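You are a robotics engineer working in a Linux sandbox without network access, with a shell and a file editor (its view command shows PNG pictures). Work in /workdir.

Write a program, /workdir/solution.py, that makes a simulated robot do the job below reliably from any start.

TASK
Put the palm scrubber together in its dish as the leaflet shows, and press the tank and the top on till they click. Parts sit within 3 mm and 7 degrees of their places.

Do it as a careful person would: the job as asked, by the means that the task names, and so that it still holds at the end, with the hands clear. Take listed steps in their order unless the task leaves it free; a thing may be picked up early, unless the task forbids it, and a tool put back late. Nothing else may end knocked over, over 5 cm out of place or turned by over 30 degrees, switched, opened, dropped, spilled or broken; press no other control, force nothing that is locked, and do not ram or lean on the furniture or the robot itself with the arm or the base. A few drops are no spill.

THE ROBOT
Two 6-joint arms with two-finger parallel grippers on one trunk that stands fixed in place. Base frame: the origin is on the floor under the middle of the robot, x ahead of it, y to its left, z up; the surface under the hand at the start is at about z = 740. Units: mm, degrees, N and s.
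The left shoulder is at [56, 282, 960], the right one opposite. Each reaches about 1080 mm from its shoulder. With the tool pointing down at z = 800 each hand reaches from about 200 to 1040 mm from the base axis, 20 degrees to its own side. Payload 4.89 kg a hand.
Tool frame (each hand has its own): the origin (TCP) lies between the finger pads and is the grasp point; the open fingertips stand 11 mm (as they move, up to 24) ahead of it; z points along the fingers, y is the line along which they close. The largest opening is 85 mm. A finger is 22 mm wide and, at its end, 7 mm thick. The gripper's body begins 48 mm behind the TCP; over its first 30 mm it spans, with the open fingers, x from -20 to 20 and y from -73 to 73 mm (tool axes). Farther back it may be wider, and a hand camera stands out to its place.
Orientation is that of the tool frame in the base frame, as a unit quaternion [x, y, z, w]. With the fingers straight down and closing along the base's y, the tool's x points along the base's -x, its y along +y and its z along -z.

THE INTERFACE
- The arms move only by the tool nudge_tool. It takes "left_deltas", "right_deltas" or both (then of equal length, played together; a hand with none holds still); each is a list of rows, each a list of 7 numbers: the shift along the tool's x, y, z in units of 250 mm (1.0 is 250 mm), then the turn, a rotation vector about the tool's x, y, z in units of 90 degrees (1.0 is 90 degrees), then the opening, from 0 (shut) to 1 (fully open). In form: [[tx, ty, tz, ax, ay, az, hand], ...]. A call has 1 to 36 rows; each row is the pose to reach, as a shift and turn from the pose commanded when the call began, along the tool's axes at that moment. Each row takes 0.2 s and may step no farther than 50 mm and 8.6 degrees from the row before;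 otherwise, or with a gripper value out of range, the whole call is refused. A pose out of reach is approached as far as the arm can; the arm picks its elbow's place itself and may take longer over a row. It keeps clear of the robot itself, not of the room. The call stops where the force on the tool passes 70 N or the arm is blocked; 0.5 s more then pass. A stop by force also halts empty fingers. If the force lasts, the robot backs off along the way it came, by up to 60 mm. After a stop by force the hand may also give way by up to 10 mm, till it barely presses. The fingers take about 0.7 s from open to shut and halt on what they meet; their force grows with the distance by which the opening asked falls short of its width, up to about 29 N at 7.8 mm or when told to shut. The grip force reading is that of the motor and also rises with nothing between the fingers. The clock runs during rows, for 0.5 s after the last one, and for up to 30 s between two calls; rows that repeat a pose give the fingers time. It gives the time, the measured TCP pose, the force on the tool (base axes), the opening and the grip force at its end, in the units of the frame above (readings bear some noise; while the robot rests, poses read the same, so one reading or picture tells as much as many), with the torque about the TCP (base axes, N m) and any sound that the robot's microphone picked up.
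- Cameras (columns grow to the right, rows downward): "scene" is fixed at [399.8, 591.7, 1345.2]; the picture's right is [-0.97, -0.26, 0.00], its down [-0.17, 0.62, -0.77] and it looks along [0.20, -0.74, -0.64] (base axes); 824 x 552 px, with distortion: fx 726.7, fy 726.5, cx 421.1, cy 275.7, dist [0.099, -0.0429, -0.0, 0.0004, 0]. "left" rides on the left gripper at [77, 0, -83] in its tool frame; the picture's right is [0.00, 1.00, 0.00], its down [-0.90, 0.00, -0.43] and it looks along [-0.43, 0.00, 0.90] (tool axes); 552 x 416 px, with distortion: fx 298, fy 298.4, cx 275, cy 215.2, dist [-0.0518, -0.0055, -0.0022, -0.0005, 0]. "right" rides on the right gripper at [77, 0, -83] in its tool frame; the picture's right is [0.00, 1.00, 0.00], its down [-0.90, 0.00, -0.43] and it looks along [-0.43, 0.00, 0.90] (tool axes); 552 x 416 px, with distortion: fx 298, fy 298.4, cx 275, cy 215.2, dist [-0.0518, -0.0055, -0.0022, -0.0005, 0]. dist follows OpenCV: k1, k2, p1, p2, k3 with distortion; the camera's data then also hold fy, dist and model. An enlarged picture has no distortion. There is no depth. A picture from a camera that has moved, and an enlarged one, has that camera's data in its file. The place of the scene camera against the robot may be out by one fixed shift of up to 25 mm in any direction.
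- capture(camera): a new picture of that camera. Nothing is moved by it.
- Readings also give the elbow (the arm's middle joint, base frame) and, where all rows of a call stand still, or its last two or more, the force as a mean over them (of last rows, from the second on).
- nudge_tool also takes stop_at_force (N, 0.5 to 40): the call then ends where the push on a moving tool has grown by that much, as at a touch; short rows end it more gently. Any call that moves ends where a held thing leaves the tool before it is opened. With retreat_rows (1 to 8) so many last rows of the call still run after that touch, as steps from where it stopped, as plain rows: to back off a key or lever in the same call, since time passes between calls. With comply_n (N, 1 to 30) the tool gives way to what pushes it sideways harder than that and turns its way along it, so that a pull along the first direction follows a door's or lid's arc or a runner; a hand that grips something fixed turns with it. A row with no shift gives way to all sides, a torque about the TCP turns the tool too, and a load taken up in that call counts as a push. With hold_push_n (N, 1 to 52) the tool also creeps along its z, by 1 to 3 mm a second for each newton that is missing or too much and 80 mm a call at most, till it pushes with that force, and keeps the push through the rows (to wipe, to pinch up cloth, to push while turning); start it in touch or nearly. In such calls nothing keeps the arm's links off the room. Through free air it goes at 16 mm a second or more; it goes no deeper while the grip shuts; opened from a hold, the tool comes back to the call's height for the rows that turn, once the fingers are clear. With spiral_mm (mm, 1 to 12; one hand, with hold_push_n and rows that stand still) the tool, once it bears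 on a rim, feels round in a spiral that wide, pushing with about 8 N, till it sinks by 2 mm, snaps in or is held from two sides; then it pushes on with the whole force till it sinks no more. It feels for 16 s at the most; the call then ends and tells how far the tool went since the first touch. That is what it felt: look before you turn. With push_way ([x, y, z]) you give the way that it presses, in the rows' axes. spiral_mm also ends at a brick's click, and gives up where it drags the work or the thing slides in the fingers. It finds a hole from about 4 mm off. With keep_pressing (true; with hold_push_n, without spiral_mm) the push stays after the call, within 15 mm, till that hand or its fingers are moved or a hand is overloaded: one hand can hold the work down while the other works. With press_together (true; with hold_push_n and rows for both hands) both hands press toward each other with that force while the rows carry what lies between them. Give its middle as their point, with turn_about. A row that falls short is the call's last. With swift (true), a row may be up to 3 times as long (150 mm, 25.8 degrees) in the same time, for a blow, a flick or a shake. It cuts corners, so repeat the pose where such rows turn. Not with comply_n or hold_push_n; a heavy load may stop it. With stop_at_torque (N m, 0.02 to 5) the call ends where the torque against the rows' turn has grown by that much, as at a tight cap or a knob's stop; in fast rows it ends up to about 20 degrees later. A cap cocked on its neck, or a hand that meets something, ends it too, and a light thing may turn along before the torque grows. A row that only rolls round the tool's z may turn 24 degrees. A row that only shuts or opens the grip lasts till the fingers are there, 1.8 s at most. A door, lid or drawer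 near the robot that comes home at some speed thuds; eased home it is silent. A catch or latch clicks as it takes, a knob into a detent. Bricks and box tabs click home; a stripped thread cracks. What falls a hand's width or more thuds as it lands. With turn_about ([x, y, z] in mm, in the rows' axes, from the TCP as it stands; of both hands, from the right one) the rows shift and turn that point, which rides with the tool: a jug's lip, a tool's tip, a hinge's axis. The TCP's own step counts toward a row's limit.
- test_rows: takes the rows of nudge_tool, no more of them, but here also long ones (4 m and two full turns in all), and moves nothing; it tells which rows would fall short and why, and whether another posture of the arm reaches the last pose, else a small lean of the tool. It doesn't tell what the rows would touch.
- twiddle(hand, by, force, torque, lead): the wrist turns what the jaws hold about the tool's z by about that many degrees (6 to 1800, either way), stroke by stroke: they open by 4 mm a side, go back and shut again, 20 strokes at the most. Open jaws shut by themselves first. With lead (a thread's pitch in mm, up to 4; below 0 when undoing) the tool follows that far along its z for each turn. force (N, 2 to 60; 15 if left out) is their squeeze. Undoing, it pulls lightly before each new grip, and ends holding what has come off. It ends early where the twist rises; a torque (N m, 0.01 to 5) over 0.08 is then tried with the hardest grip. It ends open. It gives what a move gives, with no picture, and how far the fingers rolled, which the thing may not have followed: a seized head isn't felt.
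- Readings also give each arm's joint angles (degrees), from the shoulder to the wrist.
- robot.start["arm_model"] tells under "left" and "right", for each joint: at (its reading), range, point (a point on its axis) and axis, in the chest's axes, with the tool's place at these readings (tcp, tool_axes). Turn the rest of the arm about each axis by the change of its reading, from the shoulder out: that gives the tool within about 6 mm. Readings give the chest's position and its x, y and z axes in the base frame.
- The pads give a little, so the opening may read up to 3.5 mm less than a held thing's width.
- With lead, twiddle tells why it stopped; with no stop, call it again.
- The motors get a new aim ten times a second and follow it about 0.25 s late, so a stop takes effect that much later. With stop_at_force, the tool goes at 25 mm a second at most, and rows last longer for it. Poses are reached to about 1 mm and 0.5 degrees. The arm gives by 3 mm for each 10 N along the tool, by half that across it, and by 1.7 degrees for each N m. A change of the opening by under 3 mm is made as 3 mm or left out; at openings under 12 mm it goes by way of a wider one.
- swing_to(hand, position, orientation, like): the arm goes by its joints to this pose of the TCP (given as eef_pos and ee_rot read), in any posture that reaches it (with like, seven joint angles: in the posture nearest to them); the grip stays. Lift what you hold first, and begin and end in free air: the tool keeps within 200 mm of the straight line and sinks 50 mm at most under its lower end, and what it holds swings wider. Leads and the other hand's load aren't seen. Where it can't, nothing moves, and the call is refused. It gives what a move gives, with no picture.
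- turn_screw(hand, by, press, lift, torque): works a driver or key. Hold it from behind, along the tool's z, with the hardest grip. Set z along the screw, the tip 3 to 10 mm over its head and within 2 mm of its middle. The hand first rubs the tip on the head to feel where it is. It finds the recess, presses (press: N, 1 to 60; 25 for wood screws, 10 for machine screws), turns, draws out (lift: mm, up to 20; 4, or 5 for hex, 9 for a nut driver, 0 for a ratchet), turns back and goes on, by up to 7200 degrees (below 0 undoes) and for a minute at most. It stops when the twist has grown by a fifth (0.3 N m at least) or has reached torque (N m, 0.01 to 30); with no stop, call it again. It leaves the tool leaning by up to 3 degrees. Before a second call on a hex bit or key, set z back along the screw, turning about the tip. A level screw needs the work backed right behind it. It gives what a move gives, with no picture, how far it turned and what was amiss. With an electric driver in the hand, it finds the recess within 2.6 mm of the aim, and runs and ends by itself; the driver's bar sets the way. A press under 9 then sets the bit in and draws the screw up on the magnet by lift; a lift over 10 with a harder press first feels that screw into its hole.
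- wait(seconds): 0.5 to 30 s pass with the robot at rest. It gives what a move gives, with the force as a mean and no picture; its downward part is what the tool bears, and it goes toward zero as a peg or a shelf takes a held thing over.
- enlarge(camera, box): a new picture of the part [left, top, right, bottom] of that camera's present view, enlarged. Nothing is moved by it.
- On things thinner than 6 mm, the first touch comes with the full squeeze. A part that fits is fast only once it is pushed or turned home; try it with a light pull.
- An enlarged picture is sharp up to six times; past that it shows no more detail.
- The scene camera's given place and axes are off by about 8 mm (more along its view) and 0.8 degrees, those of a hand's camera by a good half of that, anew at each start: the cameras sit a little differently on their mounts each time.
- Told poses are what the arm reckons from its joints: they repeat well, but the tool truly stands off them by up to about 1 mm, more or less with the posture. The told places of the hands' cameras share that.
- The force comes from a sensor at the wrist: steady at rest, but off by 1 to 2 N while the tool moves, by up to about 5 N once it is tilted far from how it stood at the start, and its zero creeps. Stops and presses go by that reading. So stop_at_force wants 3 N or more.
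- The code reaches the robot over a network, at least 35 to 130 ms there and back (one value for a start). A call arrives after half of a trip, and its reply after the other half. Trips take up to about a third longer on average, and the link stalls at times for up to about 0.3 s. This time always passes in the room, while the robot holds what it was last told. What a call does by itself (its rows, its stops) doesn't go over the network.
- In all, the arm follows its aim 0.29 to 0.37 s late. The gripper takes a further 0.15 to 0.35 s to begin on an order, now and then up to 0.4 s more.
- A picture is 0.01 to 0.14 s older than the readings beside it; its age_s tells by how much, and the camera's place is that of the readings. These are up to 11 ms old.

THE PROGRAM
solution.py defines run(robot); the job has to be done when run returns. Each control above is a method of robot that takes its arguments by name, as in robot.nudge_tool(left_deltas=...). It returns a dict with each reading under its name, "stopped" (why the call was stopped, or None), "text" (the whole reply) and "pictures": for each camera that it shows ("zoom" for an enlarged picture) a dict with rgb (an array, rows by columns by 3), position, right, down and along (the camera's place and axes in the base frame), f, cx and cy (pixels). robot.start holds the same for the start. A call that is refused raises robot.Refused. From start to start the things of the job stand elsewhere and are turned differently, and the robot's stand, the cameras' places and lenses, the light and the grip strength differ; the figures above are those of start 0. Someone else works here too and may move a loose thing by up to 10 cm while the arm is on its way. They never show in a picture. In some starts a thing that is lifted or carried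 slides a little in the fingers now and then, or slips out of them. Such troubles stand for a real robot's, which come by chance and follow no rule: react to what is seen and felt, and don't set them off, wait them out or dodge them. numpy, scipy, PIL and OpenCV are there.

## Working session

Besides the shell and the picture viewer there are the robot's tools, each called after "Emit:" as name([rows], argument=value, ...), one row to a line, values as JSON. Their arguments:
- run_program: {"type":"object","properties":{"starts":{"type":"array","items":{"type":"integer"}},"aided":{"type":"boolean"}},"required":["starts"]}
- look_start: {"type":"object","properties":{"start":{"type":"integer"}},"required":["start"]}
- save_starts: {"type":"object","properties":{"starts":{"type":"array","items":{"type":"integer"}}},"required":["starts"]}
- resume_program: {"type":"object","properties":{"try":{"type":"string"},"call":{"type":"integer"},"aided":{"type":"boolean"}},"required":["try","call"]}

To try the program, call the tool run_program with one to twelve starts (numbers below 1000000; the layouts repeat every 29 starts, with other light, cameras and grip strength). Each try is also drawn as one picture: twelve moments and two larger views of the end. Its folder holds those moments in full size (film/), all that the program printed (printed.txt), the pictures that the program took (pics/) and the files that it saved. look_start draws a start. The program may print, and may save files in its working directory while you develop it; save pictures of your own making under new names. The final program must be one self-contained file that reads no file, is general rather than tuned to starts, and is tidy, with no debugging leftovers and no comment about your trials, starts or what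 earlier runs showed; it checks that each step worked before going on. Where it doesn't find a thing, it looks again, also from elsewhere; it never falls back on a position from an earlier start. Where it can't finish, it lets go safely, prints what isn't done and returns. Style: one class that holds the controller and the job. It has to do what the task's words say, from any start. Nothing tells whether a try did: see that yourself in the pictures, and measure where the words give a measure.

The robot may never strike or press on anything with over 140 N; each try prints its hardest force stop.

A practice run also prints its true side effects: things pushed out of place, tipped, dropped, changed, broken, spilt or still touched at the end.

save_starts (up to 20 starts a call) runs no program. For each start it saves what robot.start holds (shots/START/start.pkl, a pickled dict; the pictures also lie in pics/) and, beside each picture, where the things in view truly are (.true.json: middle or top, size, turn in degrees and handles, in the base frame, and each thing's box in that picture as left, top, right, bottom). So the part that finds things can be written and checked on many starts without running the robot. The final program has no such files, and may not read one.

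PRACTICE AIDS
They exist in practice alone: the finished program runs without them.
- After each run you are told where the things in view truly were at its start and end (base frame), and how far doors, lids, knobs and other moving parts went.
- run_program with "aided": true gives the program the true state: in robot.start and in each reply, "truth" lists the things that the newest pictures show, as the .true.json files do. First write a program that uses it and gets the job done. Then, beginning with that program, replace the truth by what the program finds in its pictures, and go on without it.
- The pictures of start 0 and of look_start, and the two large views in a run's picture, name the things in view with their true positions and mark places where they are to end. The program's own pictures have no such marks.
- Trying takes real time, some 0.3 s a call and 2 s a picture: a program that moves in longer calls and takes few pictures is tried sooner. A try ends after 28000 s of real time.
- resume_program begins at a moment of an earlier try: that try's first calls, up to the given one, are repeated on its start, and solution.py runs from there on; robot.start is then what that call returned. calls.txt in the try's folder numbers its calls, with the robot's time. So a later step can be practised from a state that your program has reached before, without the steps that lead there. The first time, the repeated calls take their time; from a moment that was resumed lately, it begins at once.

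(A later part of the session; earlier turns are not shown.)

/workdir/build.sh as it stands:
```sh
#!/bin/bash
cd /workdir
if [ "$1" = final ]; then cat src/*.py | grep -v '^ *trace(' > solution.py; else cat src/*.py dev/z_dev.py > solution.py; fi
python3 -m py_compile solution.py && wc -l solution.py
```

Emit:
run_program(starts=[6,16,0,15], aided=true)

```text
start 6: the program ran to its end; ended at 436 s after 303 calls; force stops 0; side effects: none; picture: runs/017_start6/film.png
truly, at the start (base frame, mm): scrubber dish middle [493.0, 18.0, 763.0], turned 68.0 degrees; bristle head middle [643.0, 173.0, 773.0], turned -16.0 degrees; soap valve middle [472.0, -160.0, 747.0], turned 98.0 degrees; tank seal middle [560.0, 180.0, 756.0], turned -90.0 degrees; pump spring middle [689.0, -38.0, 763.0], turned -19.0 degrees; soap tank middle [673.0, -136.0, 779.0], turned 159.0 degrees; pump top middle [600.0, 7.0, 768.0], turned 60.0 degrees; tray divider middle [575.0, -217.0, 766.0], turned 0.0 degrees; cloth tray middle [605.0, -380.0, 760.0], turned -90.0 degrees; checked tea towel middle [707.0, 351.0, 754.0], its own corners [[754.0, 387.0, 748.0], [651.0, 464.0, 726.0], [605.0, 235.0, 748.0], [817.0, 257.0, 741.0]], 37% lying open; striped glass cloth middle [498.0, 355.0, 750.0], its own corners [[601.0, 456.0, 745.0], [440.0, 482.0, 741.0], [404.0, 241.0, 741.0], [592.0, 241.0, 743.0]], 55% lying open; small grey board middle [595.0, 20.0, 747.0], turned -90.0 degrees; scrubber leaflet middle [829.0, 2.0, 874.0], turned -89.0 degrees; shortbread box middle [605.0, -610.0, 756.0], turned 3.0 degrees; lemon curd jar middle [485.0, -610.0, 766.0], turned -90.0 degrees
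truly, at the end (base frame, mm): scrubber dish middle [527.0, 27.0, 764.0], turned 72.0 degrees; bristle head middle [528.0, 28.0, 779.0], turned -37.0 degrees; tank seal middle [528.0, 28.0, 789.0], turned -85.0 degrees; pump spring middle [527.0, 27.0, 845.0], turned -4.0 degrees; soap tank middle [528.0, 28.0, 819.0], turned 174.0 degrees; pump top middle [528.0, 28.0, 850.0], turned 75.0 degrees; striped glass cloth middle [498.0, 355.0, 750.0], its own corners [[601.0, 456.0, 745.0], [440.0, 482.0, 741.0], [404.0, 241.0, 741.0], [592.0, 241.0, 743.0]], 55% lying open; lemon curd jar middle [485.0, -610.0, 766.0], turned -90.0 degrees; cloth tray middle [605.0, -380.0, 760.0], turned -90.0 degrees; tray divider middle [575.0, -217.0, 766.0], turned 0.0 degrees; shortbread box middle [605.0, -610.0, 756.0], turned 3.0 degrees; plum jam jar middle [475.0, -705.0, 766.0], turned -90.0 degrees; checked tea towel middle [707.0, 351.0, 754.0], its own corners [[754.0, 387.0, 748.0], [651.0, 464.0, 726.0], [605.0, 235.0, 748.0], [817.0, 257.0, 741.0]], 37% lying open; fudge box middle [590.0, -700.0, 755.0], turned -4.0 degrees
The scrubber is put together; the tank and the top have clicked.

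start 16: the program ran to its end; ended at 503 s after 309 calls; force stops 0; side effects: none; picture: runs/017_start16/film.png
truly, at the start (base frame, mm): scrubber dish middle [570.0, 51.0, 764.0], turned 70.0 degrees; bristle head middle [726.0, 65.0, 773.0], turned 127.0 degrees; soap valve middle [560.0, 180.0, 764.0], turned -148.0 degrees; tank seal middle [657.0, 177.0, 756.0], turned 70.0 degrees; pump spring middle [554.0, -128.0, 763.0], turned -170.0 degrees; soap tank middle [783.0, -21.0, 766.0], turned 86.0 degrees; pump top middle [613.0, -168.0, 768.0], turned 88.0 degrees; tray divider middle [625.0, -217.0, 766.0], turned 0.0 degrees; cloth tray middle [655.0, -380.0, 760.0], turned -90.0 degrees; striped glass cloth middle [548.0, 355.0, 750.0], its own corners [[651.0, 456.0, 745.0], [490.0, 482.0, 741.0], [454.0, 241.0, 741.0], [642.0, 241.0, 743.0]], 55% lying open; small grey board middle [645.0, 20.0, 747.0], turned -90.0 degrees; checked tea towel middle [757.0, 351.0, 754.0], its own corners [[804.0, 387.0, 748.0], [701.0, 464.0, 726.0], [655.0, 235.0, 748.0], [867.0, 257.0, 741.0]], 37% lying open
truly, at the end (base frame, mm): scrubber dish middle [570.0, 51.0, 764.0], turned 70.0 degrees; bristle head middle [572.0, 52.0, 779.0], turned 111.0 degrees; soap valve middle [571.0, 52.0, 797.0], turned 134.0 degrees; tank seal middle [572.0, 52.0, 789.0], turned 70.0 degrees; pump spring middle [571.0, 52.0, 845.0], turned -157.0 degrees; soap tank middle [572.0, 52.0, 819.0], turned -116.0 degrees; pump top middle [572.0, 52.0, 850.0], turned 42.0 degrees; striped glass cloth middle [548.0, 355.0, 750.0], its own corners [[651.0, 456.0, 745.0], [490.0, 482.0, 741.0], [454.0, 241.0, 741.0], [642.0, 241.0, 743.0]], 55% lying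 open; lemon curd jar middle [535.0, -610.0, 766.0], turned -90.0 degrees; cloth tray middle [655.0, -380.0, 760.0], turned -90.0 degrees; tray divider middle [625.0, -217.0, 766.0], turned 0.0 degrees; shortbread box middle [655.0, -610.0, 756.0], turned 3.0 degrees; plum jam jar middle [525.0, -705.0, 766.0], turned -90.0 degrees; checked tea towel middle [757.0, 351.0, 754.0], its own corners [[804.0, 387.0, 748.0], [701.0, 464.0, 726.0], [655.0, 235.0, 748.0], [867.0, 257.0, 741.0]], 37% lying open; fudge box middle [640.0, -700.0, 755.0], turned -4.0 degrees
The scrubber is put together; the tank and the top have clicked.

start 0: the program ran to its end; ended at 438 s after 260 calls; force stops 0; side effects: none; picture: runs/017_start0/film.png
truly, at the start (base frame, mm): scrubber dish middle [552.0, 62.0, 764.0], turned 79.0 degrees; bristle head middle [680.0, 118.0, 773.0], turned -94.0 degrees; soap valve middle [626.0, -159.0, 764.0], turned 89.0 degrees; tank seal middle [572.0, 193.0, 756.0], turned 57.0 degrees; pump spring middle [747.0, -154.0, 751.0], turned -88.0 degrees; soap tank middle [706.0, -17.0, 779.0], turned 177.0 degrees; pump top middle [573.0, -169.0, 768.0], turned -7.0 degrees; checked tea towel middle [757.0, 352.0, 754.0], its own corners [[804.0, 388.0, 748.0], [701.0, 464.0, 726.0], [654.0, 235.0, 748.0], [867.0, 258.0, 741.0]], 37% lying open; tray divider middle [625.0, -217.0, 766.0], turned 0.0 degrees; striped glass cloth middle [547.0, 355.0, 750.0], its own corners [[651.0, 456.0, 745.0], [490.0, 482.0, 741.0], [454.0, 241.0, 741.0], [641.0, 242.0, 743.0]], 55% lying open; cloth tray middle [655.0, -380.0, 760.0], turned -90.0 degrees; scrubber leaflet middle [896.0, 12.0, 874.0], turned -88.0 degrees; small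 grey board middle [638.0, 16.0, 747.0], turned -94.0 degrees; lemon curd jar middle [535.0, -610.0, 766.0], turned -90.0 degrees
truly, at the end (base frame, mm): scrubber dish middle [575.0, 61.0, 764.0], turned 80.0 degrees; bristle head middle [576.0, 62.0, 779.0], turned -106.0 degrees; tank seal middle [576.0, 61.0, 789.0], turned 51.0 degrees; soap tank middle [576.0, 62.0, 819.0], turned -179.0 degrees; pump top middle [576.0, 62.0, 850.0], turned -50.0 degrees; striped glass cloth middle [547.0, 355.0, 750.0], its own corners [[651.0, 456.0, 745.0], [490.0, 482.0, 741.0], [454.0, 241.0, 741.0], [641.0, 242.0, 743.0]], 55% lying open; lemon curd jar middle [535.0, -610.0, 766.0], turned -90.0 degrees; cloth tray middle [655.0, -380.0, 760.0], turned -90.0 degrees; tray divider middle [625.0, -217.0, 766.0], turned 0.0 degrees; shortbread box middle [655.0, -610.0, 756.0], turned 3.0 degrees; plum jam jar middle [525.0, -705.0, 766.0], turned -90.0 degrees; checked tea towel middle [757.0, 352.0, 754.0], its own corners [[804.0, 388.0, 748.0], [701.0, 464.0, 726.0], [654.0, 235.0, 748.0], [867.0, 258.0, 741.0]], 37% lying open; fudge box middle [640.0, -700.0, 755.0], turned -4.0 degrees
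The scrubber is put together; the tank and the top have clicked.

start 15: the program ran to its end; ended at 374 s after 236 calls; force stops 0; side effects: none; picture: runs/017_start15/film.png
truly, at the start (base frame, mm): scrubber dish middle [642.0, 25.0, 764.0], turned -170.0 degrees; bristle head middle [763.0, 223.0, 768.0], turned 43.0 degrees; soap valve middle [556.0, -121.0, 764.0], turned -115.0 degrees; tank seal middle [549.0, 216.0, 756.0], turned -1.0 degrees; pump spring middle [521.0, 84.0, 751.0], turned -89.0 degrees; soap tank middle [758.0, 64.0, 774.0], turned 31.0 degrees; pump top middle [535.0, 26.0, 764.0], turned -165.0 degrees; checked tea towel middle [757.0, 401.0, 754.0], its own corners [[804.0, 437.0, 748.0], [701.0, 514.0, 726.0], [655.0, 285.0, 748.0], [867.0, 307.0, 741.0]], 37% lying open; striped glass cloth middle [548.0, 405.0, 750.0], its own corners [[651.0, 506.0, 745.0], [490.0, 532.0, 741.0], [454.0, 291.0, 741.0], [642.0, 291.0, 743.0]], 55% lying open; tray divider middle [625.0, -167.0, 766.0], turned 0.0 degrees; cloth tray middle [655.0, -330.0, 760.0], turned -90.0 degrees; small grey board middle [645.0, 70.0, 747.0], turned -90.0 degrees
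truly, at the end (base frame, mm): scrubber dish middle [643.0, 25.0, 764.0], turned -170.0 degrees; bristle head middle [644.0, 24.0, 779.0], turned 12.0 degrees; tank seal middle [644.0, 24.0, 789.0], turned -22.0 degrees; pump spring middle [644.0, 24.0, 845.0], turned -15.0 degrees; soap tank middle [644.0, 24.0, 819.0], turned 14.0 degrees; pump top middle [644.0, 24.0, 850.0], turned -166.0 degrees; striped glass cloth middle [548.0, 405.0, 750.0], its own corners [[651.0, 506.0, 745.0], [490.0, 532.0, 741.0], [454.0, 291.0, 741.0], [642.0, 291.0, 743.0]], 55% lying open; lemon curd jar middle [535.0, -560.0, 766.0], turned -90.0 degrees; plum jam jar middle [525.0, -655.0, 766.0], turned -90.0 degrees; cloth tray middle [655.0, -330.0, 760.0], turned -90.0 degrees; shortbread box middle [655.0, -560.0, 756.0], turned 3.0 degrees; fudge box middle [640.0, -650.0, 755.0], turned -4.0 degrees; tray divider middle [625.0, -167.0, 766.0], turned 0.0 degrees; checked tea towel middle [757.0, 401.0, 754.0], its own corners [[804.0, 437.0, 748.0], [701.0, 514.0, 726.0], [655.0, 285.0, 748.0], [867.0, 307.0, 741.0]], 37% lying open
The scrubber is put together; the tank and the top have clicked.
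```

```bash
cd /workdir; git init -q 2>/dev/null; git add src dev/*.py build.sh lg >/dev/null 2>&1; git commit -qm v1 2>/dev/null; cp -r src /tmp/src_v1; for s in 6 16 0 15; do echo == $s; ./lg 017_start$s 'SETB|lower|press|set down|calib| > |dish [0-9-]+\.[0-9]+ \[' 150 | grep -v -E "socket|heard: snap" | sed 's/offset .0. 0. 0.. //'; done
```

```text
== 6
 54 c34 s30 calibration left dish [ 8.7 -0.57 8.8 ] [-0.61 -0.18 -0.33] [0.8 0.87 1.67 0.89 1.32 1.04 0.82 1.69]
 78 c45 s57 dish -6.47 [34.77 9.32 0. ]
 115 c73 s65 lower head at [ 0.44 -0.06 0.12] short 0.12 push [-0.5 -0.7 0.6]
 149 c96 s73 set down valve 5.39 [-0.3 0.5 0.4]
 174 c116 s79 lower valve at [ 0.56 -0.04 -0.96] short -0.96 push [0.1 0.4 3.6]
 197 c136 s89 SETBACK seal it has slid in the fingers
 208 c142 s91 set down seal 3.96 [-2. 0.7 -0.9]
 226 c159 s97 SETBACK seal it has slid in the fingers
 237 c165 s99 set down seal 3.88 [1.5 0.3 1.5]
 249 c175 s101 SETBACK seal it has moved
 294 c205 s128 lower seal at [ 0.55 -0.09 10.94] short -0.76 push [-0.7 0.6 0.3]
 328 c229 s139 calibration right dish [-3.14 -0.09 2.56] [-0.59 -0.03 0.3 ] [0.89 1.34 1.15 0.83 1.57 0.84 1. 0.65]
 348 c245 s145 lower tank at [ 0.35 -0.07 0.36] short 0.36 push [-0.7 -0.4 4.8]
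 386 c270 s154 lower spring at [ 0.32 -0.38 0.7 ] short 0.70 push [ 0. -0.2 1.7]
 419 c293 s164 lower top at [0.16 0.09 0.36] short 0.36 push [-0.2 -0.4 4.7]
== 16
 60 c34 s36 calibration left dish [-0.12 3.5 2.53] [-0.2 -0.03 -0.13] [0.69 0.54 0.92 1.07 1.05 0.73 0.68 1.15]
 107 c61 s71 lower head at [0.5 0.22 0.02] short 0.02 push [0.2 0.5 1.4]
 123 c74 s76 SETBACK valve it has moved
 181 c104 s104 set down valve 4.48 [2.7 3.8 0.3]
 207 c124 s110 lower valve at [-0.28 0.47 0.64] short 0.64 push [-0.7 -0.3 1.4]
 232 c144 s120 SETBACK seal it has slid in the fingers
 243 c150 s122 set down seal 3.71 [ 0.4 1.7 -0.1]
 269 c170 s128 lower seal at [-0.05 0.54 10.41] short -1.29 push [0.2 0.1 0.8]
 306 c194 s139 calibration right dish [-0.2 1.71 -1.75] [-0.22 -0.04 -0.19] [1.12 1.17 1.29 1.43 0.65 1.39 1.24 0.5 ]
 339 c211 s144 set down tank 3.01 [0.3 0.3 0.7]
 379 c232 s149 set down tank 3.82 [ 1.1 -0.7 0.3]
 407 c251 s155 lower tank at [0.21 0.07 0.4 ] short 0.40 push [-0.4 -0.2 5.2]
 446 c276 s164 lower spring at [0.27 0.36 0.07] short 0.07 push [ 0.2 -0.5 3.9]
 485 c299 s174 lower top at [ 0.29 -0.1 0.12] short 0.12 push [-0.2 -0.5 5.1]
== 0
 59 c34 s35 calibration left dish [-1.21 1.76 14.51] [-0.15 0.22 0.32] [0.63 0.67 1.93 1.05 2.43 1.08 1.33 1.38]
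 86 c45 s64 dish 7.62 [24. 0. 0.]
 126 c73 s72 lower head at [ 0.04 -0.15 0.27] short 0.27 push [0. 0. 0.4]
 156 c96 s81 lower valve at [ 0.17 -0.01 -0.13] short -0.13 push [-0.2 0.2 4.1]
 187 c119 s91 lower seal at [ 0.54 0.15 10.95] short -0.75 push [-0.1 -0.6 2.8]
 218 c141 s100 lower tank at [-0.51 -0.26 0.59] short 0.59 push [0. 0.1 1.2]
 262 c167 s111 calibration right dish [ 0.34 2.87 -3.23] [ 0.31 -0.23 0.44] [1.25 1.28 1.28 0.68 0.5 0.9 1.03 0.71]
 297 c184 s116 set down spring 1.82 [-0.6 -0.8 1.1]
 348 c207 s121 set down spring 3.60 [-1.5 0.3 5. ]
 379 c227 s127 lower spring at [-0.09 -0.07 -1.07] short -1.07 push [0.1 0.6 0.9]
 418 c250 s137 lower top at [0.34 0.13 0.2 ] short 0.20 push [-1. -0.3 4.7]
== 15
 57 c34 s34 calibration left dish [ 6.08 -2.53 -1.58] [ 0.24 0.01 -0.11] [0.35 0.31 2.08 1.01 0.65 1.04 1.46 0.87]
 112 c63 s66 lower head at [ 0.04 0.08 -0.15] short -0.15 push [-0.1 0.4 2. ]
 142 c86 s75 lower valve at [0.14 0.14 0.31] short 0.31 push [0.1 0. 4.9]
 169 c106 s85 SETBACK seal it has slid in the fingers
 180 c112 s87 set down seal 4.07 [-1.7 -0.4 0.7]
 206 c132 s93 lower seal at [-0.3 -0.24 9.94] short -1.77 push [-1. -0.6 2.3]
 239 c155 s102 lower tank at [0.15 0.05 0.37] short 0.37 push [-0.7 1.1 4.8]
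 289 c182 s110 set down spring 5.13 [-3.1 -0.9 -1.2]
 318 c202 s116 lower spring at [ 0.47 0.05 -0.11] short -0.11 push [ 0.4 -0.1 2.8]
 356 c226 s126 lower top at [0.5 0.21 0.06] short 0.06 push [-0.4 0.2 4. ]
```

View /workdir/runs/017_start6/film.png

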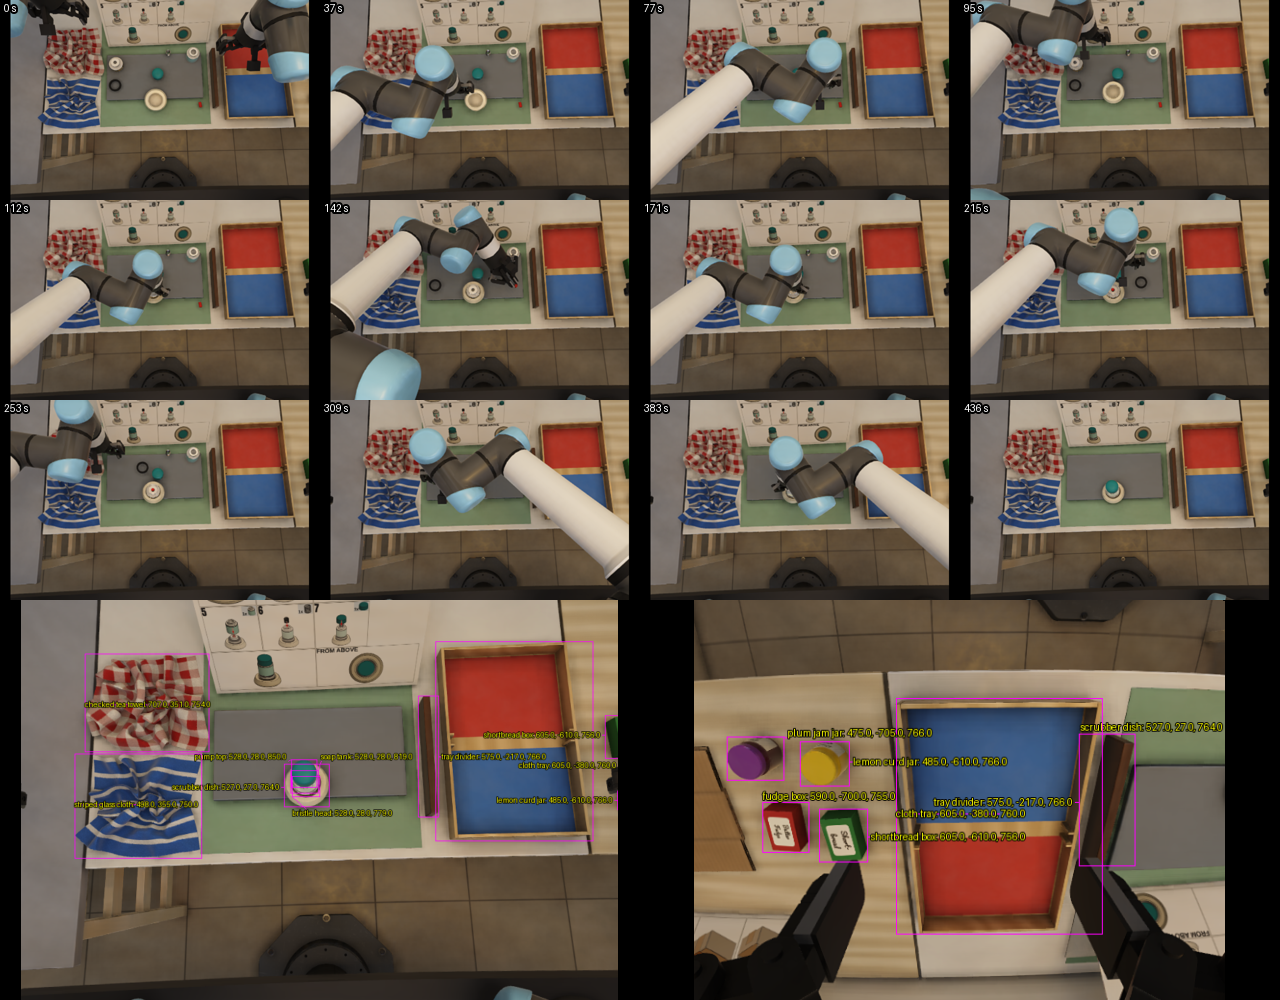

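```bash
cd /workdir && cat build.sh lg && cat src/a_head.py && cat src/e_job.py
```

```text
#!/bin/bash
cd /workdir
if [ "$1" = final ]; then cat src/*.py | grep -v '^ *trace(' > solution.py; else cat src/*.py dev/z_dev.py > solution.py; fi
python3 -m py_compile solution.py && wc -l solution.py
#!/bin/bash
# lg RUN [pattern] : short log
grep -v -E ' (find|table|still there|over) ' /workdir/runs/$1/out.txt | grep -E "${2:-.}" | sed -E 's/ +/ /g; s/\.0(,|\])/\1/g' | cut -c1-${3:-170}
"""Assembles the palm scrubber in its dish: head, valve, seal, tank, spring, top.

Every part is a body of revolution, so its pose is the middle of its foot and its axis.
Poses come from fitting a part's outline to the edges in the hand cameras' pictures.
Units: mm, degrees and N; the base frame, unless a name says otherwise.
"""
import re
from collections import namedtuple
from functools import lru_cache
from itertools import product

import cv2
import numpy as np
from scipy.optimize import least_squares
from scipy.spatial.transform import Rotation

Pose = namedtuple("Pose", "foot axis")
Tool = namedtuple("Tool", "place axes")
Grasp = namedtuple("Grasp", "tool held opening")
View = namedtuple("View", "rgb gradient eye axes f centre told tool opening")
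Table = namedtuple("Table", "board axes near right left leaflet facing")
UP = np.array([0.0, 0.0, 1.0])
MAT_Z = 741.0
BOARD_Z = 753.0
BOARD_HALF = np.array([95.0, 195.0])
LEAFLET_LEAN = 30.0
LEAFLET_HEIGHT = 270.0
CLUTTER_HEIGHT = 54.0
SIDE = {"left": 1, "right": -1}
DOWN = np.diag([-1.0, 1.0, -1.0])

# Sections as (radius, height), anticlockwise.
SECTION = {
    "dish": [(0, 0), (43.5, 0), (45, 4.5), (39.4, 22.5), (30, 22.5), (26.8, 19.5), (26.8, 7), (0, 7)],
    "head": [(0, 0), (25.5, 0), (24, 20), (26.2, 20), (27, 20.8), (27, 26.2), (26.2, 27), (17, 27), (17, 39.2),
             (16.2, 40), (7.4, 40), (6.6, 39.2), (6.6, 27), (0, 27)],
    "valve": [(0, 0), (5, 0), (5.85, 0.9), (5.85, 20.1), (5, 21), (0, 21)],
    "seal": [(18.4, 0), (23.7, 0), (24.5, 0.8), (24.5, 5.2), (23.7, 6), (18.4, 6), (17.6, 5.2), (17.6, 0.8)],
    "tank": [(0, 37), (17.6, 37), (17.6, 1.5), (19.1, 0), (24.2, 0), (25, 0.8), (25, 37.5), (25, 40.7), (24.2, 41.5), (17, 41.5), (17, 51.2),
             (16.2, 52), (11.6, 52), (10.8, 51.2), (10.8, 42), (0, 42)],
    "spring": [(8.5, 0), (9.1, 0), (9.6, 0.5), (9.6, 18.9), (9.1, 19.4), (8.5, 19.4), (8, 18.9), (8, 0.5)],
    "top": [(0, 21), (17.6, 21), (17.6, 0), (22.2, 0), (23, 0.8), (23, 20.5), (21.5, 23.8), (17.5, 26.8), (10, 29.1), (0, 30)],
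}
# Corners of the section that show as lines even where they are not on the silhouette.
CREASES = {"dish": (3, 4, 5), "head": (11,), "valve": (), "seal": (), "tank": (6, 13), "spring": (), "top": (5,)}
BRISTLES = 20.0
REVERSIBLE = ("valve", "seal", "spring")
# The share of its outline that has to show before a part counts as seen.
SURE = {"dish": 0.65, "head": 0.65, "valve": 0.65, "seal": 0.65, "tank": 0.6, "spring": 0.45, "top": 0.65}
# The leaflet's order, with the height of each part's foot over the dish's foot, and the part that takes it.
SEAT = {"dish": 0.0, "head": 6.0, "valve": 33.0, "seal": 33.3, "tank": 40.0, "spring": 82.0, "top": 82.0}
SOCKET = {"head": "dish", "valve": "head", "seal": "head", "tank": "head", "spring": "tank", "top": "tank"}
CLICKING = ("tank", "top")
# How far each part slides into or over its socket.
TRAVEL = {"head": 16.0, "valve": 13.0, "seal": 12.7, "tank": 6.0, "spring": 10.0, "top": 10.0}
# The width between the pads, the fingertips' height over the foot for mounting, and the middle of the widest zone.
GRIP_WIDTH = {"head": 53.5, "valve": 12.0, "seal": 7.5, "tank": 49.5, "spring": 20.0, "top": 45.5}
GRIP_HEIGHT = {"head": 19.0, "valve": 14.0, "seal": 1.0, "tank": 20.0, "spring": 11.5, "top": 5.0}
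WAIST = {"head": 22.0, "valve": 10.5, "seal": 3.0, "tank": 24.0, "spring": 10.0, "top": 10.0}


# ---------------------------------------------------------------- the job

class Setback(Exception):
    """A step did not work out."""


class ScrubberJob:
    """Drives the arms, one at a time, and puts the scrubber together."""

    def __init__(self, robot):
        self.robot = robot
        self.readings = robot.start
        self.aim, self.cameras = {}, {}
        for self.hand in SIDE:
            tool = self.aim[self.hand] = self.tool()
            eye, axes = picture_view(robot.start["pictures"][self.hand]).told
            self.cameras[self.hand] = (eye - tool.place) @ tool.axes, axes @ tool.axes
        self.opening = dict.fromkeys(SIDE, 85.0)
        self.mounts = {}
        self.table = None
        self.poses = {}
        self.stack = ["dish"]
        self.clicked = set()
        self.working_on, self.presses, self.regrips = None, 0, 0
        self.load, self.held = None, None

    # ------------------------------------------------------------ moving

    def tool(self):
        return Tool(np.array(self.readings[self.hand + "_eef_pos"], float),
                    Rotation.from_quat(self.readings[self.hand + "_ee_rot"]).as_matrix())

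    def force(self):
        return np.array(self.readings[self.hand + "_force"], float)

    def width(self):
        return self.readings[self.hand + "_grip_width"]

    def move(self, tool, step=35.0, rest=0, **options):
        """Takes the working hand straight to a pose. Tells whether it got there without a stop."""
        tools = path(self.hand, self.aim[self.hand], tool, step) + [tool] * rest
        for first in range(0, len(tools), 16):
            start, leg = self.aim[self.hand], tools[first:first + 16]
            rows = [[*((t.place - start.place) @ start.axes / 250), *(turn_between(start, t) / 90),
                     self.opening[self.hand] / 85] for t in leg]
            reply = self.readings = self.robot.nudge_tool(**{self.hand + "_deltas": np.array(rows).tolist()}, **options)
            self.follow(leg[-1], reply["stopped"] or "commanded" in reply["text"] or "hold_push_n" in options)
            if re.search(r"heard:.*(snap|click)", reply["text"]):
                self.clicked.add(self.working_on)
            if self.load and self.width() < GRIP_WIDTH[self.load] - 4:
                self.load = None
                raise Setback("it slipped out of the fingers")
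            if reply["stopped"]:
                return False
        return True

    def follow(self, wanted, reset):
        """Keeps track of the commanded pose, which rows start from and the measured pose only hints at."""
        measured = self.tool()
        gap, twist = measured.place - wanted.place, turn_between(wanted, measured)
        share = 1.0 if reset or np.linalg.norm(gap) > 2.5 else 0.4
        self.aim[self.hand] = Tool(wanted.place + share * gap,
                                   wanted.axes @ Rotation.from_rotvec(np.radians(share * twist)).as_matrix())

    def feel(self, tool, force=4.0, step=5.0):
        """Goes slowly toward a pose and stops at a touch. Gives how far it fell short."""
        self.move(tool, step, stop_at_force=force)
        return np.linalg.norm(self.tool().place - tool.place)

    def set_fingers(self, opening):
        self.opening[self.hand] = opening
        self.move(self.aim[self.hand])

    def others(self, *names):
        return [(name, pose) for name, pose in self.poses.items() if name not in names and name != self.load]

    def bottom(self, tool):
        """The height of the lowest point of the hand and its load."""
        balls = hand_balls(round(min(self.width(), self.opening[self.hand])))
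        low = np.min(tool.place[2] + balls[:, :3] @ tool.axes[2] - balls[:, 3])
        return min(low, lowest(self.load, from_tool(tool, self.held))) if self.load else low

    def travel(self, tool, opening=None):
        """Goes up, over everything on the table and clear of the leaflet, and gently down to a pose."""
        start, things = self.aim[self.hand], self.others()
        level = max([MAT_Z + CLUTTER_HEIGHT] + [highest(*thing) for thing in things]) + 12
        ends = [shifted(t, UP * max(level - self.bottom(t), 0)) for t in (start, tool)]
        sag = max(level - 4 - self.bottom(t) for t in path(self.hand, *ends, 30))
        ends = [shifted(t, UP * max(sag, 0)) for t in ends]

        def room(route):
            tools = [t for leg in zip(route, route[1:]) for t in path(self.hand, *leg, 30)]
            return min(10, *(clearance(self.hand, t, self.width(), self.table, [])[1] for t in tools))

        detours = [[ends[0], *(shifted(t, self.table.facing * back) for t in ends), ends[1]] for back in (60, 140)]
        route = max([ends, *detours], key=room)
        if route[0].place[2] > start.place[2] + 1:
            self.move(route[0], 15)
        if opening is not None:
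            self.opening[self.hand] = opening
        for waypoint in route[1:]:
            if not self.move(waypoint, 25 if self.load else 40):
                raise Setback("the arm was stopped on its way")
        if route[-1].place[2] > tool.place[2] + 1 and self.feel(tool) > 3:
            raise Setback("something is in the hand's way")

    def park(self):
        here = self.aim[self.hand]
        if here.place[2] < 950:
            self.move(shifted(here, [-20, 0, 970 - here.place[2]]), 25)
        self.opening[self.hand] = 85.0
        self.move(Tool(np.array([450.0, 430.0 * SIDE[self.hand], 1060.0]), DOWN), 45)

    def use(self, hand):
        """Makes a hand the working one, with the other out of the way and its camera calibrated."""
        if hand != self.hand:
            self.park()
            self.hand = hand
        if hand not in self.mounts:
            self.calibrate()

    def reaches(self, hand, name, spare=25):
        return in_reach(hand, Tool(np.array([*self.poses[name].foot[:2], 900]), DOWN), spare)

    def hand_for(self, name):
        """The hand that reaches a part and, if it can be, the dish too."""
        return max(SIDE, key=lambda hand: (
            self.reaches(hand, name), self.reaches(hand, "dish"),
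            self.reaches(hand, name, 70) + self.reaches(hand, "dish", 70), hand == self.hand))

    # ------------------------------------------------------------ looking

    def picture(self, box):
        picture = self.robot.enlarge(camera=self.hand, box=[float(v) for v in box])["pictures"]["zoom"]
        return picture_view(picture, self.mounts.get(self.hand, np.zeros(6)), self.tool(), self.width())

    def look(self, point, half):
        """A close view, from where the hand is, of what lies within `half` mm of a point."""
        tool, lens = self.tool(), self.robot.start["pictures"][self.hand]
        eye, axes = self.cameras[self.hand]
        eye, axes = mounted((tool.place + tool.axes @ eye, axes @ tool.axes.T), self.mounts.get(self.hand, np.zeros(6)))
        *flat, depth = axes @ (point - eye)
        flat = np.array(flat) / depth
        size = np.array(lens["rgb"].shape[1::-1], float)
        reach = size / size[1] * np.clip(lens["f"] * half / depth, size[1] / 12, size[1] / 2 - 1)
        centre = (lens["cx"], lens["cy"]) + lens["f"] * flat * (1 + lens.get("dist", [0])[0] * flat @ flat)
        centre = np.clip(centre, reach + 0.1, size - reach - 0.1)
        return self.picture([*(centre - reach), *(centre + reach)])

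    def vantage(self, point, axes, ray, distance):
        """The tool pose from which the camera sees a point along a ray (x and y over z, tool axes), or None."""
        tool = Tool(point - axes @ (unit([*ray, 1]) * distance + self.cameras[self.hand][0]), axes)
        if in_reach(self.hand, tool) and min(clearance(self.hand, tool, 85, self.table, self.others())) > 15:
            return tool
        return None

    def stereo(self, point, half):
        """Two close views of a point, from its two sides."""
        pairs = [((-0.25, -0.33), (-0.25, 0.33)), ((-0.5, -0.33), (-0.5, 0.33)),
                 ((-0.5, 0.0), (-0.5, -0.6 * SIDE[self.hand]))]
        for distance, rays in product((245, 290), pairs):
            tools = [self.vantage(point, DOWN, ray, distance) for ray in rays]
            if all(tools):
                views = []
                for tool in sorted(tools, key=lambda t: np.linalg.norm(t.place - self.aim[self.hand].place)):
                    self.travel(tool, 85)
                    views.append(self.look(point, half))
                return views
        raise Setback("there is no place to look from")

    def calibrate(self):
        """Finds how the working hand's camera sits on its mount, by looking at one part from all round."""
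        ways = [(UP, 0, (-0.3, -0.35), 250), (UP, 0, (-0.3, 0.35), 250), ((1, 0, 0), 20, (-0.2, 0), 260),
                (UP, 65, (-0.3, 0), 235), ((0, 1, 0), 22, (-0.3, 0), 260), (UP, -65, (-0.3, 0), 235),
                ((1, 0, 0), -20, (-0.2, 0), 260), (UP, 0, (-0.1, 0), 330)]
        for name in sorted(self.poses, key=RADIUS.get, reverse=True):
            centre = middle(name, self.poses[name])
            tools = [self.vantage(centre, turn(axis, by) @ DOWN, ray, far)
                     or self.vantage(centre, turn(axis, by) @ DOWN, ray, far + 60) for axis, by, ray, far in ways]
            if name in self.stack[1:] or self.poses[name].axis[2] < 0.8 or tools.count(None) > 2:
                continue
            sightings = []
            for tool in filter(None, tools):
                self.travel(tool, 85)
                view = self.look(centre, RADIUS[name] + 25)
                pose, share = search(name, [about_middle(name, centre, axis) for axis in directions(12, 36)], [view], 28,
                                     [(other, self.poses[other]) for other in self.stack[1:]])
                if share > SURE[name] + 0.1:
                    sightings.append((view, pose))
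            while len(sightings) >= 5:
                mount, misfits = calibration(name, *zip(*sightings))
                trace("calibration", self.hand, name, mount[:3], np.degrees(mount[3:]), misfits)
                if misfits.max() < 4:
                    self.mounts[self.hand] = mount
                    return
                del sightings[np.argmax(misfits)]
            break
        raise Setback("the hand's camera could not be calibrated")

    def view_from_above(self, point):
        tool = Tool(np.array([point[0] - 38, point[1], 1118.0]), DOWN)
        while not in_reach(self.hand, tool):
            tool = shifted(tool, 10 * unit([450, 430 * SIDE[self.hand], 1118] - tool.place))
        if self.table:
            self.travel(tool, None if self.load else 85)
        else:
            self.move(tool, 45)
        height, width = self.robot.start["pictures"][self.hand]["rgb"].shape[:2]
        return mosaic([self.picture(np.array([u, v, u + 0.335, v + 0.335]) * [width, height, width, height])
                       for v, u in product((0.315, 0.0), (0.3325, 0.015, 0.65))])

    def find_work(self):
        """Finds the board, first roughly in the scene camera's picture, then from above."""
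        height, width = self.robot.start["pictures"]["scene"]["rgb"].shape[:2]
        for self.hand in SIDE:
            self.park()
< truncated lines 286-348 >
...{*self.stack, name} - {"dish"}]
            guesses = [dish] + [about_middle("dish", middle("dish", dish), axis) for axis in directions(9, 18)]
            pose, share = search("dish", guesses, views, 14, above)
            if angle(pose.axis, UP) < 3:
                level = Pose(np.array([*pose.foot[:2], BOARD_Z if pose.foot[2] > MAT_Z + 6 else MAT_Z]), UP)
                pose, share = fit("dish", pose, views, above, (level, np.eye(3), [3, 3, 0.3], [0.005] * 3))
            trace("inspect dish", share, error("dish", pose))
            if share < SURE["dish"]:
                return False
            self.place_stack(pose)
        if name == "dish":
            return True
        if name == "valve":
            views = [redness(view) for view in views]
        guesses = [self.poses[name]] + [about_middle(name, centre, axis) for axis in stances(name)]
        pose, share = search(name, guesses, views, 14, self.hiding(name))
        if on_dish and name in ("valve", "spring"):
            # Too little of these stands out of the hole to show their tilt, so straight is given the benefit.
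            seat = self.seat(name)
            straight, met = search(name, [seat], views, 14, self.hiding(name), (seat, np.eye(3), [9] * 3, [0.02] * 3))
            trace("straight", met, error(name, straight), "free", share, error(name, pose))
            pose, share = (straight, met) if met > share - 0.1 else (pose, share)
        trace("inspect", name, share, error(name, pose))
        if share >= SURE[name]:
            self.note(name, pose)
        return share >= SURE[name]

    def hiding(self, name):
        """The mounted parts that may stand between the camera and a part."""
        return [(other, self.poses[other]) for other in self.stack if other != name]

    def locate(self, name):
        if name in self.poses:
            self.use(self.hand_for(name))
            if self.inspect(name):
                return
        self.survey([name])
        self.use(self.hand_for(name))
        if not self.inspect(name):
            raise Setback("it is not to be seen")

    def sight_load(self):
        """Measures how the load sits in the fingers. Tells whether that is still as it was taken."""
        name, tool = self.load, self.tool()
        expected = from_tool(tool, self.held)
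        centre = middle(name, expected)
        view = self.look(centre, RADIUS[name] * 1.3 + 10)
        firm, share = search(name, [expected], [view], 2, prior=(expected, tool.axes, [0.6, 0.6, 0.15], [0.2, 0.4, 0.2]))
        guesses = [about_middle(name, centre, turn(tool.axes[:, 1], a) @ expected.axis) for a in range(-30, 31, 6)]
        loose, met = search(name, [firm] + guesses, [view], 10, prior=(expected, tool.axes, [2, 0.4, 2], [0.3, 4, 0.3]))
        trace("load", name, share, (middle(name, firm) - centre) @ tool.axes, angle(firm.axis, expected.axis), error(name, firm), "loose", met, (middle(name, loose) - centre) @ tool.axes, angle(loose.axis, expected.axis))
        steady = share > met - 0.12 and np.linalg.norm(middle(name, firm) - centre) < 2
        if met > SURE[name] * 0.75:
            self.held = to_tool(tool, firm if steady else loose)
        return steady

    def sight_socket(self, name):
        """Measures the part that is to take the load. Tells whether it is where it was."""
        socket = SOCKET[name]
        expected = self.poses[socket]
        view = self.look(expected.foot + expected.axis * HEIGHT[socket] * 0.7, RADIUS[socket] + 16)
        pose, share = search(socket, [expected], [view], 8, self.hiding(socket) + [(name, from_tool(self.tool(), self.held))],
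                             (expected, np.eye(3), [3, 3, 0.15], [0.1, 0.1, 1]))
        trace("socket", socket, share, pose.foot - expected.foot, angle(pose.axis, UP), error(socket, pose))
        if share > SURE[socket] * 0.85:
            self.poses[socket] = pose
            self.place_stack(self.seat("dish", socket))
        return share > SURE[socket] * 0.85

    # ------------------------------------------------------------ handling

    def pick(self, name, grasp):
        way, pose = grasp.tool.axes[:, 2], self.poses[name]
        ahead = (middle(name, pose) - grasp.tool.place) @ way - tip_ahead(grasp.opening)
        back = depth_below_middle(name, pose.axis @ frame(way)) - ahead + 8
        self.travel(shifted(grasp.tool, -way * back), grasp.opening)
        for goal in (grasp.tool, None):
            view = self.look(middle(name, pose), RADIUS[name] * 1.3 + 10)
            seen, share = fit(name, pose, [view], self.hiding(name), (pose, np.eye(3), [0.5] * 3, [1] * 3))
            trace("still there", name, share, seen.foot - pose.foot)
            if share < SURE[name] * 0.7 or np.linalg.norm(middle(name, seen) - middle(name, pose)) > 3:
                raise Setback("it has moved")
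            if goal and self.feel(goal) > 2:
                raise Setback("something is in the fingers' way")
        self.set_fingers(0)
        trace("grip", name, self.width(), (self.tool().place - grasp.tool.place) @ grasp.tool.axes, self.force())
        if abs(self.width() - GRIP_WIDTH[name]) > 3.5:
            self.set_fingers(grasp.opening)
            raise Setback("the fingers did not close on it")
        held = to_tool(self.tool(), pose)
        self.load, self.held = name, Pose(held.foot + [0, grasp.held.foot[1] - held.foot[1], 0], grasp.held.axis)

    def release(self, spare=12.0):
        """Opens the fingers a little and draws them back along themselves."""
        name, self.load = self.load, None
        self.poses[name] = from_tool(self.tool(), self.held)
        self.set_fingers(self.width() + spare)
        self.back_off()

    def back_off(self):
        here = self.aim[self.hand]
        self.move(shifted(here, unit(UP - here.axes[:, 2]) * 40), 12)

    def set_down(self, near):
        """Puts the load on a free spot of the board."""
        name = self.load
        tool = stopover(self.hand, name, self.held, near, self.table, self.others())
        if not tool:
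            raise Setback("there is no room to set it down")
        goal = from_tool(tool, self.held)
        self.travel(shifted(tool, UP * 25))
        self.sight_load()
        tool = self.tool_for(goal)
        self.feel(shifted(tool, UP * 5))
        short = self.feel(shifted(tool, UP * -3), 3.5, 1.5)
        trace("set down", name, short, self.force())
        self.release()

    def tool_for(self, goal):
        """The tool pose, turned as little as can be, at which the load has the pose `goal`."""
        axes = self.aim[self.hand].axes
        axes = swing(axes @ self.held.axis, goal.axis) @ axes
        return Tool(goal.foot - axes @ self.held.foot, axes)

    def fetch(self, name):
        """Takes a part up. Tells whether it can go straight to its seat; if not, it has been set down more handily."""
        pose, things = self.poses[name], self.others(name)
        for purpose in ("mount",) if name == "seal" else ("mount", "stand", "lay"):
            direct = purpose == "mount" and self.reaches(self.hand, "dish")
            near = self.poses["dish"].foot * [0.9, 0, 1] if purpose == "mount" else pose.foot
            for grasp in grasps(self.hand, name, pose, purpose, self.table, things):
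                if direct or stopover(self.hand, name, grasp.held, near, self.table, things):
                    trace("grasp", name, purpose, self.hand, grasp.held, grasp.opening, "roll", roll(self.hand, grasp.tool), grasp.tool.axes[:, 2], clearance(self.hand, grasp.tool, grasp.opening, self.table, things))
                    self.pick(name, grasp)
                    if not direct:
                        self.set_down(near)
                    return direct
        raise Setback("the fingers cannot get at it")

    def insert(self, name):
        """Carries the load to its seat, lowers it home and lets go."""
        _, tool = best_tool(self.hand, self.held, self.seat(name), GRIP_WIDTH[name] + 12, self.table, self.others(*self.stack))
        if not tool:
            raise Setback("the hand cannot get at its seat")
        over = max(highest(other, self.poses[other]) for other in self.stack) - self.seat(name).foot[2]
        aside = -unit(tool.axes[:, 0] * [1, 1, 0]) * (RADIUS[name] + 20)
        self.travel(shifted(tool, UP * max(over + 16, 50) + aside))
        if not self.sight_socket(name):
            self.survey(["dish"])
            raise Setback("the dish has moved")
        if not self.sight_load() and self.regrips < 2:
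            self.regrips += 1
            raise Setback("it has slid in the fingers")
        seat = self.seat(name)
        home = self.tool_for(seat)
        self.move(shifted(home, seat.axis * (over + 6)), 15)
        if not self.lower(name, home, seat.axis):
            self.move(shifted(home, seat.axis * (over + 6)), 10)
            raise Setback("it does not go in")
        if name in CLICKING and name not in self.clicked:
            self.move(self.aim[self.hand], rest=8, hold_push_n=30)
        self.release(3.6 if name == "seal" else 10)

    def lower(self, name, home, axis):
        """Feels the load into its socket, giving way to sideways pushes. Tells whether it went in."""
        end = TRAVEL[name] - GRIP_HEIGHT[name] if name == "seal" else 0
        probes = iter(frame(axis, home.axes[:, 0]) @ [x, y, 0] for x, y in ((1, 0), (-1, 0), (0, 1), (0, -1), (2, 0), (-2, 0), (0, 0)))
        offset = np.zeros(3)
        for _ in range(7):
            self.move(shifted(home, offset + axis * (TRAVEL[name] + 2.5)), 6)
            free = self.force()
            trace("over", name, self.tool().place - home.place)
            self.feel(shifted(home, offset + axis * (end - 2)), 4 if name == "seal" else 6, 2.5)
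            short, push = (self.tool().place - home.place) @ axis - end, self.force() - free
            trace("lower", name, "offset", offset, "at", self.tool().place - home.place, "short", short, "push", push)
            if short < 2.5:
                return True
            sideways = push - axis * (push @ axis)
            offset = offset + 0.7 * unit(sideways) if np.linalg.norm(sideways) > 0.8 else next(probes)
        return False

    def press(self, name):
        """Pushes a part that has entered its socket down with the fingertips."""
        opening = {"head": 16, "valve": 0, "seal": 37, "tank": 20, "spring": 6, "top": 0}[name]
        seat = self.seat(name)
        under = Pose(np.array([0, 0, tip_ahead(opening) + HEIGHT[name]]), -UP)
        _, home = best_tool(self.hand, under, seat, opening, self.table, self.others(name, *self.stack))
        if not home:
            raise Setback("the hand cannot get at its seat")
        lean = np.cross(seat.axis, self.poses[name].axis)
        if np.linalg.norm(lean) > 0.04:
            home = Tool(home.place, frame(-seat.axis, lean * np.sign(lean @ home.axes[:, 0])))
        self.travel(shifted(home, seat.axis * 28), opening)
        short = self.feel(shifted(home, seat.axis * -2), 8, 2.5)
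        trace("press", name, short - 2, self.force())
        if name in CLICKING:
            self.move(self.aim[self.hand], rest=8, hold_push_n=32)
        self.back_off()

    def steady_dish(self):
        """Draws the dish onto the board if it leans or hangs over the edge so far that it could tip."""
        for _ in range(2):
            self.locate("dish")
            start = np.array([*middle("dish", self.poses["dish"])[:2], BOARD_Z])
            level = angle(self.poses["dish"].axis, UP) < 3
            if level and not -RADIUS["dish"] < board_margin(self.table, start) < 20:
                return
            moves = np.array([heading(a) * far for far in range(0, 41, 4) for a in range(0, 360, 15)])
            room = np.min([off_things(self.table, self.others("dish"), start + moves * t + UP * 5) for t in (0.5, 1)], 0)
            gain = np.minimum(board_margin(self.table, start + moves), 30) - np.linalg.norm(moves, axis=1) / 10
            shift = moves[np.argmax(gain - 100 * (room < RADIUS["dish"] + 6))]
            trace("dish", board_margin(self.table, start), shift)
            if not shift.any():
                return
            across = np.cross(UP, shift)
            axes = min((frame(-UP, v) for v in (shift, -shift)), key=lambda a: abs(roll(self.hand, Tool(start, a))))
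            inside = Tool(start + UP * (15 + tip_ahead(0)), axes)
            self.travel(inside, 0)
            self.feel(shifted(inside, shift + unit(shift) * 14.7), 12, 4)
            self.move(shifted(self.aim[self.hand], unit(shift) * -8), 5)
            self.back_off()
            self.place_stack(Pose(start + shift, UP))

    # ------------------------------------------------------------ the order of work

    def misplacement(self, name):
        """How far a part is from its seat: sideways, upward, and in tilt."""
        seat, pose = self.seat(name), self.poses[name]
        gap = middle(name, pose) - middle(name, seat)
        return np.linalg.norm(np.cross(gap, seat.axis)), gap @ seat.axis, angle(pose.axis, seat.axis)

    def advance(self, name):
        """Looks at a part and does the next thing that it needs. Tells whether it was already in place."""
        if name == "dish":
            self.steady_dish()
            return True
        self.locate(name)
        aside, above, tilt = self.misplacement(name)
        trace("state", name, aside, above, tilt, self.clicked)
        if aside < 3 and abs(above) < 2.3 and tilt < 6 and (name in self.clicked or name not in CLICKING):
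            self.stack.append(name)
            self.place_stack(self.poses["dish"])
            return True
        if aside < 4 and above < TRAVEL[name] + 2 and tilt < 25 and self.presses < 2:
            self.presses += 1
            self.press(name)
        elif self.fetch(name):
            self.presses = 0
            self.insert(name)
        return False

    def mount(self, name):
        self.working_on, self.presses, self.regrips = name, 0, 0
        trouble = "it does not sit right"
        for _ in range(8):
            try:
                if self.load:
                    self.set_down(self.tool().place)
                if self.advance(name):
                    return
            except Setback as setback:
                trouble = setback
                trace("SETBACK", name, setback)
                self.back_off()
        raise Setback(f"{name}: {trouble}")

    def run(self):
        try:
            self.find_work()
            self.survey(["dish"])
            self.use(self.hand_for("dish"))
            self.survey(SEAT)
            for name in SEAT:
                self.mount(name)
            print("The scrubber is put together; the tank and the top have clicked.")
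        except (Setback, self.robot.Refused) as trouble:
            print(f"Not done ({trouble}). Still to be mounted:", ", ".join(n for n in SEAT if n not in self.stack))
        self.park()


def run(robot):
    ScrubberJob(robot).run()
```

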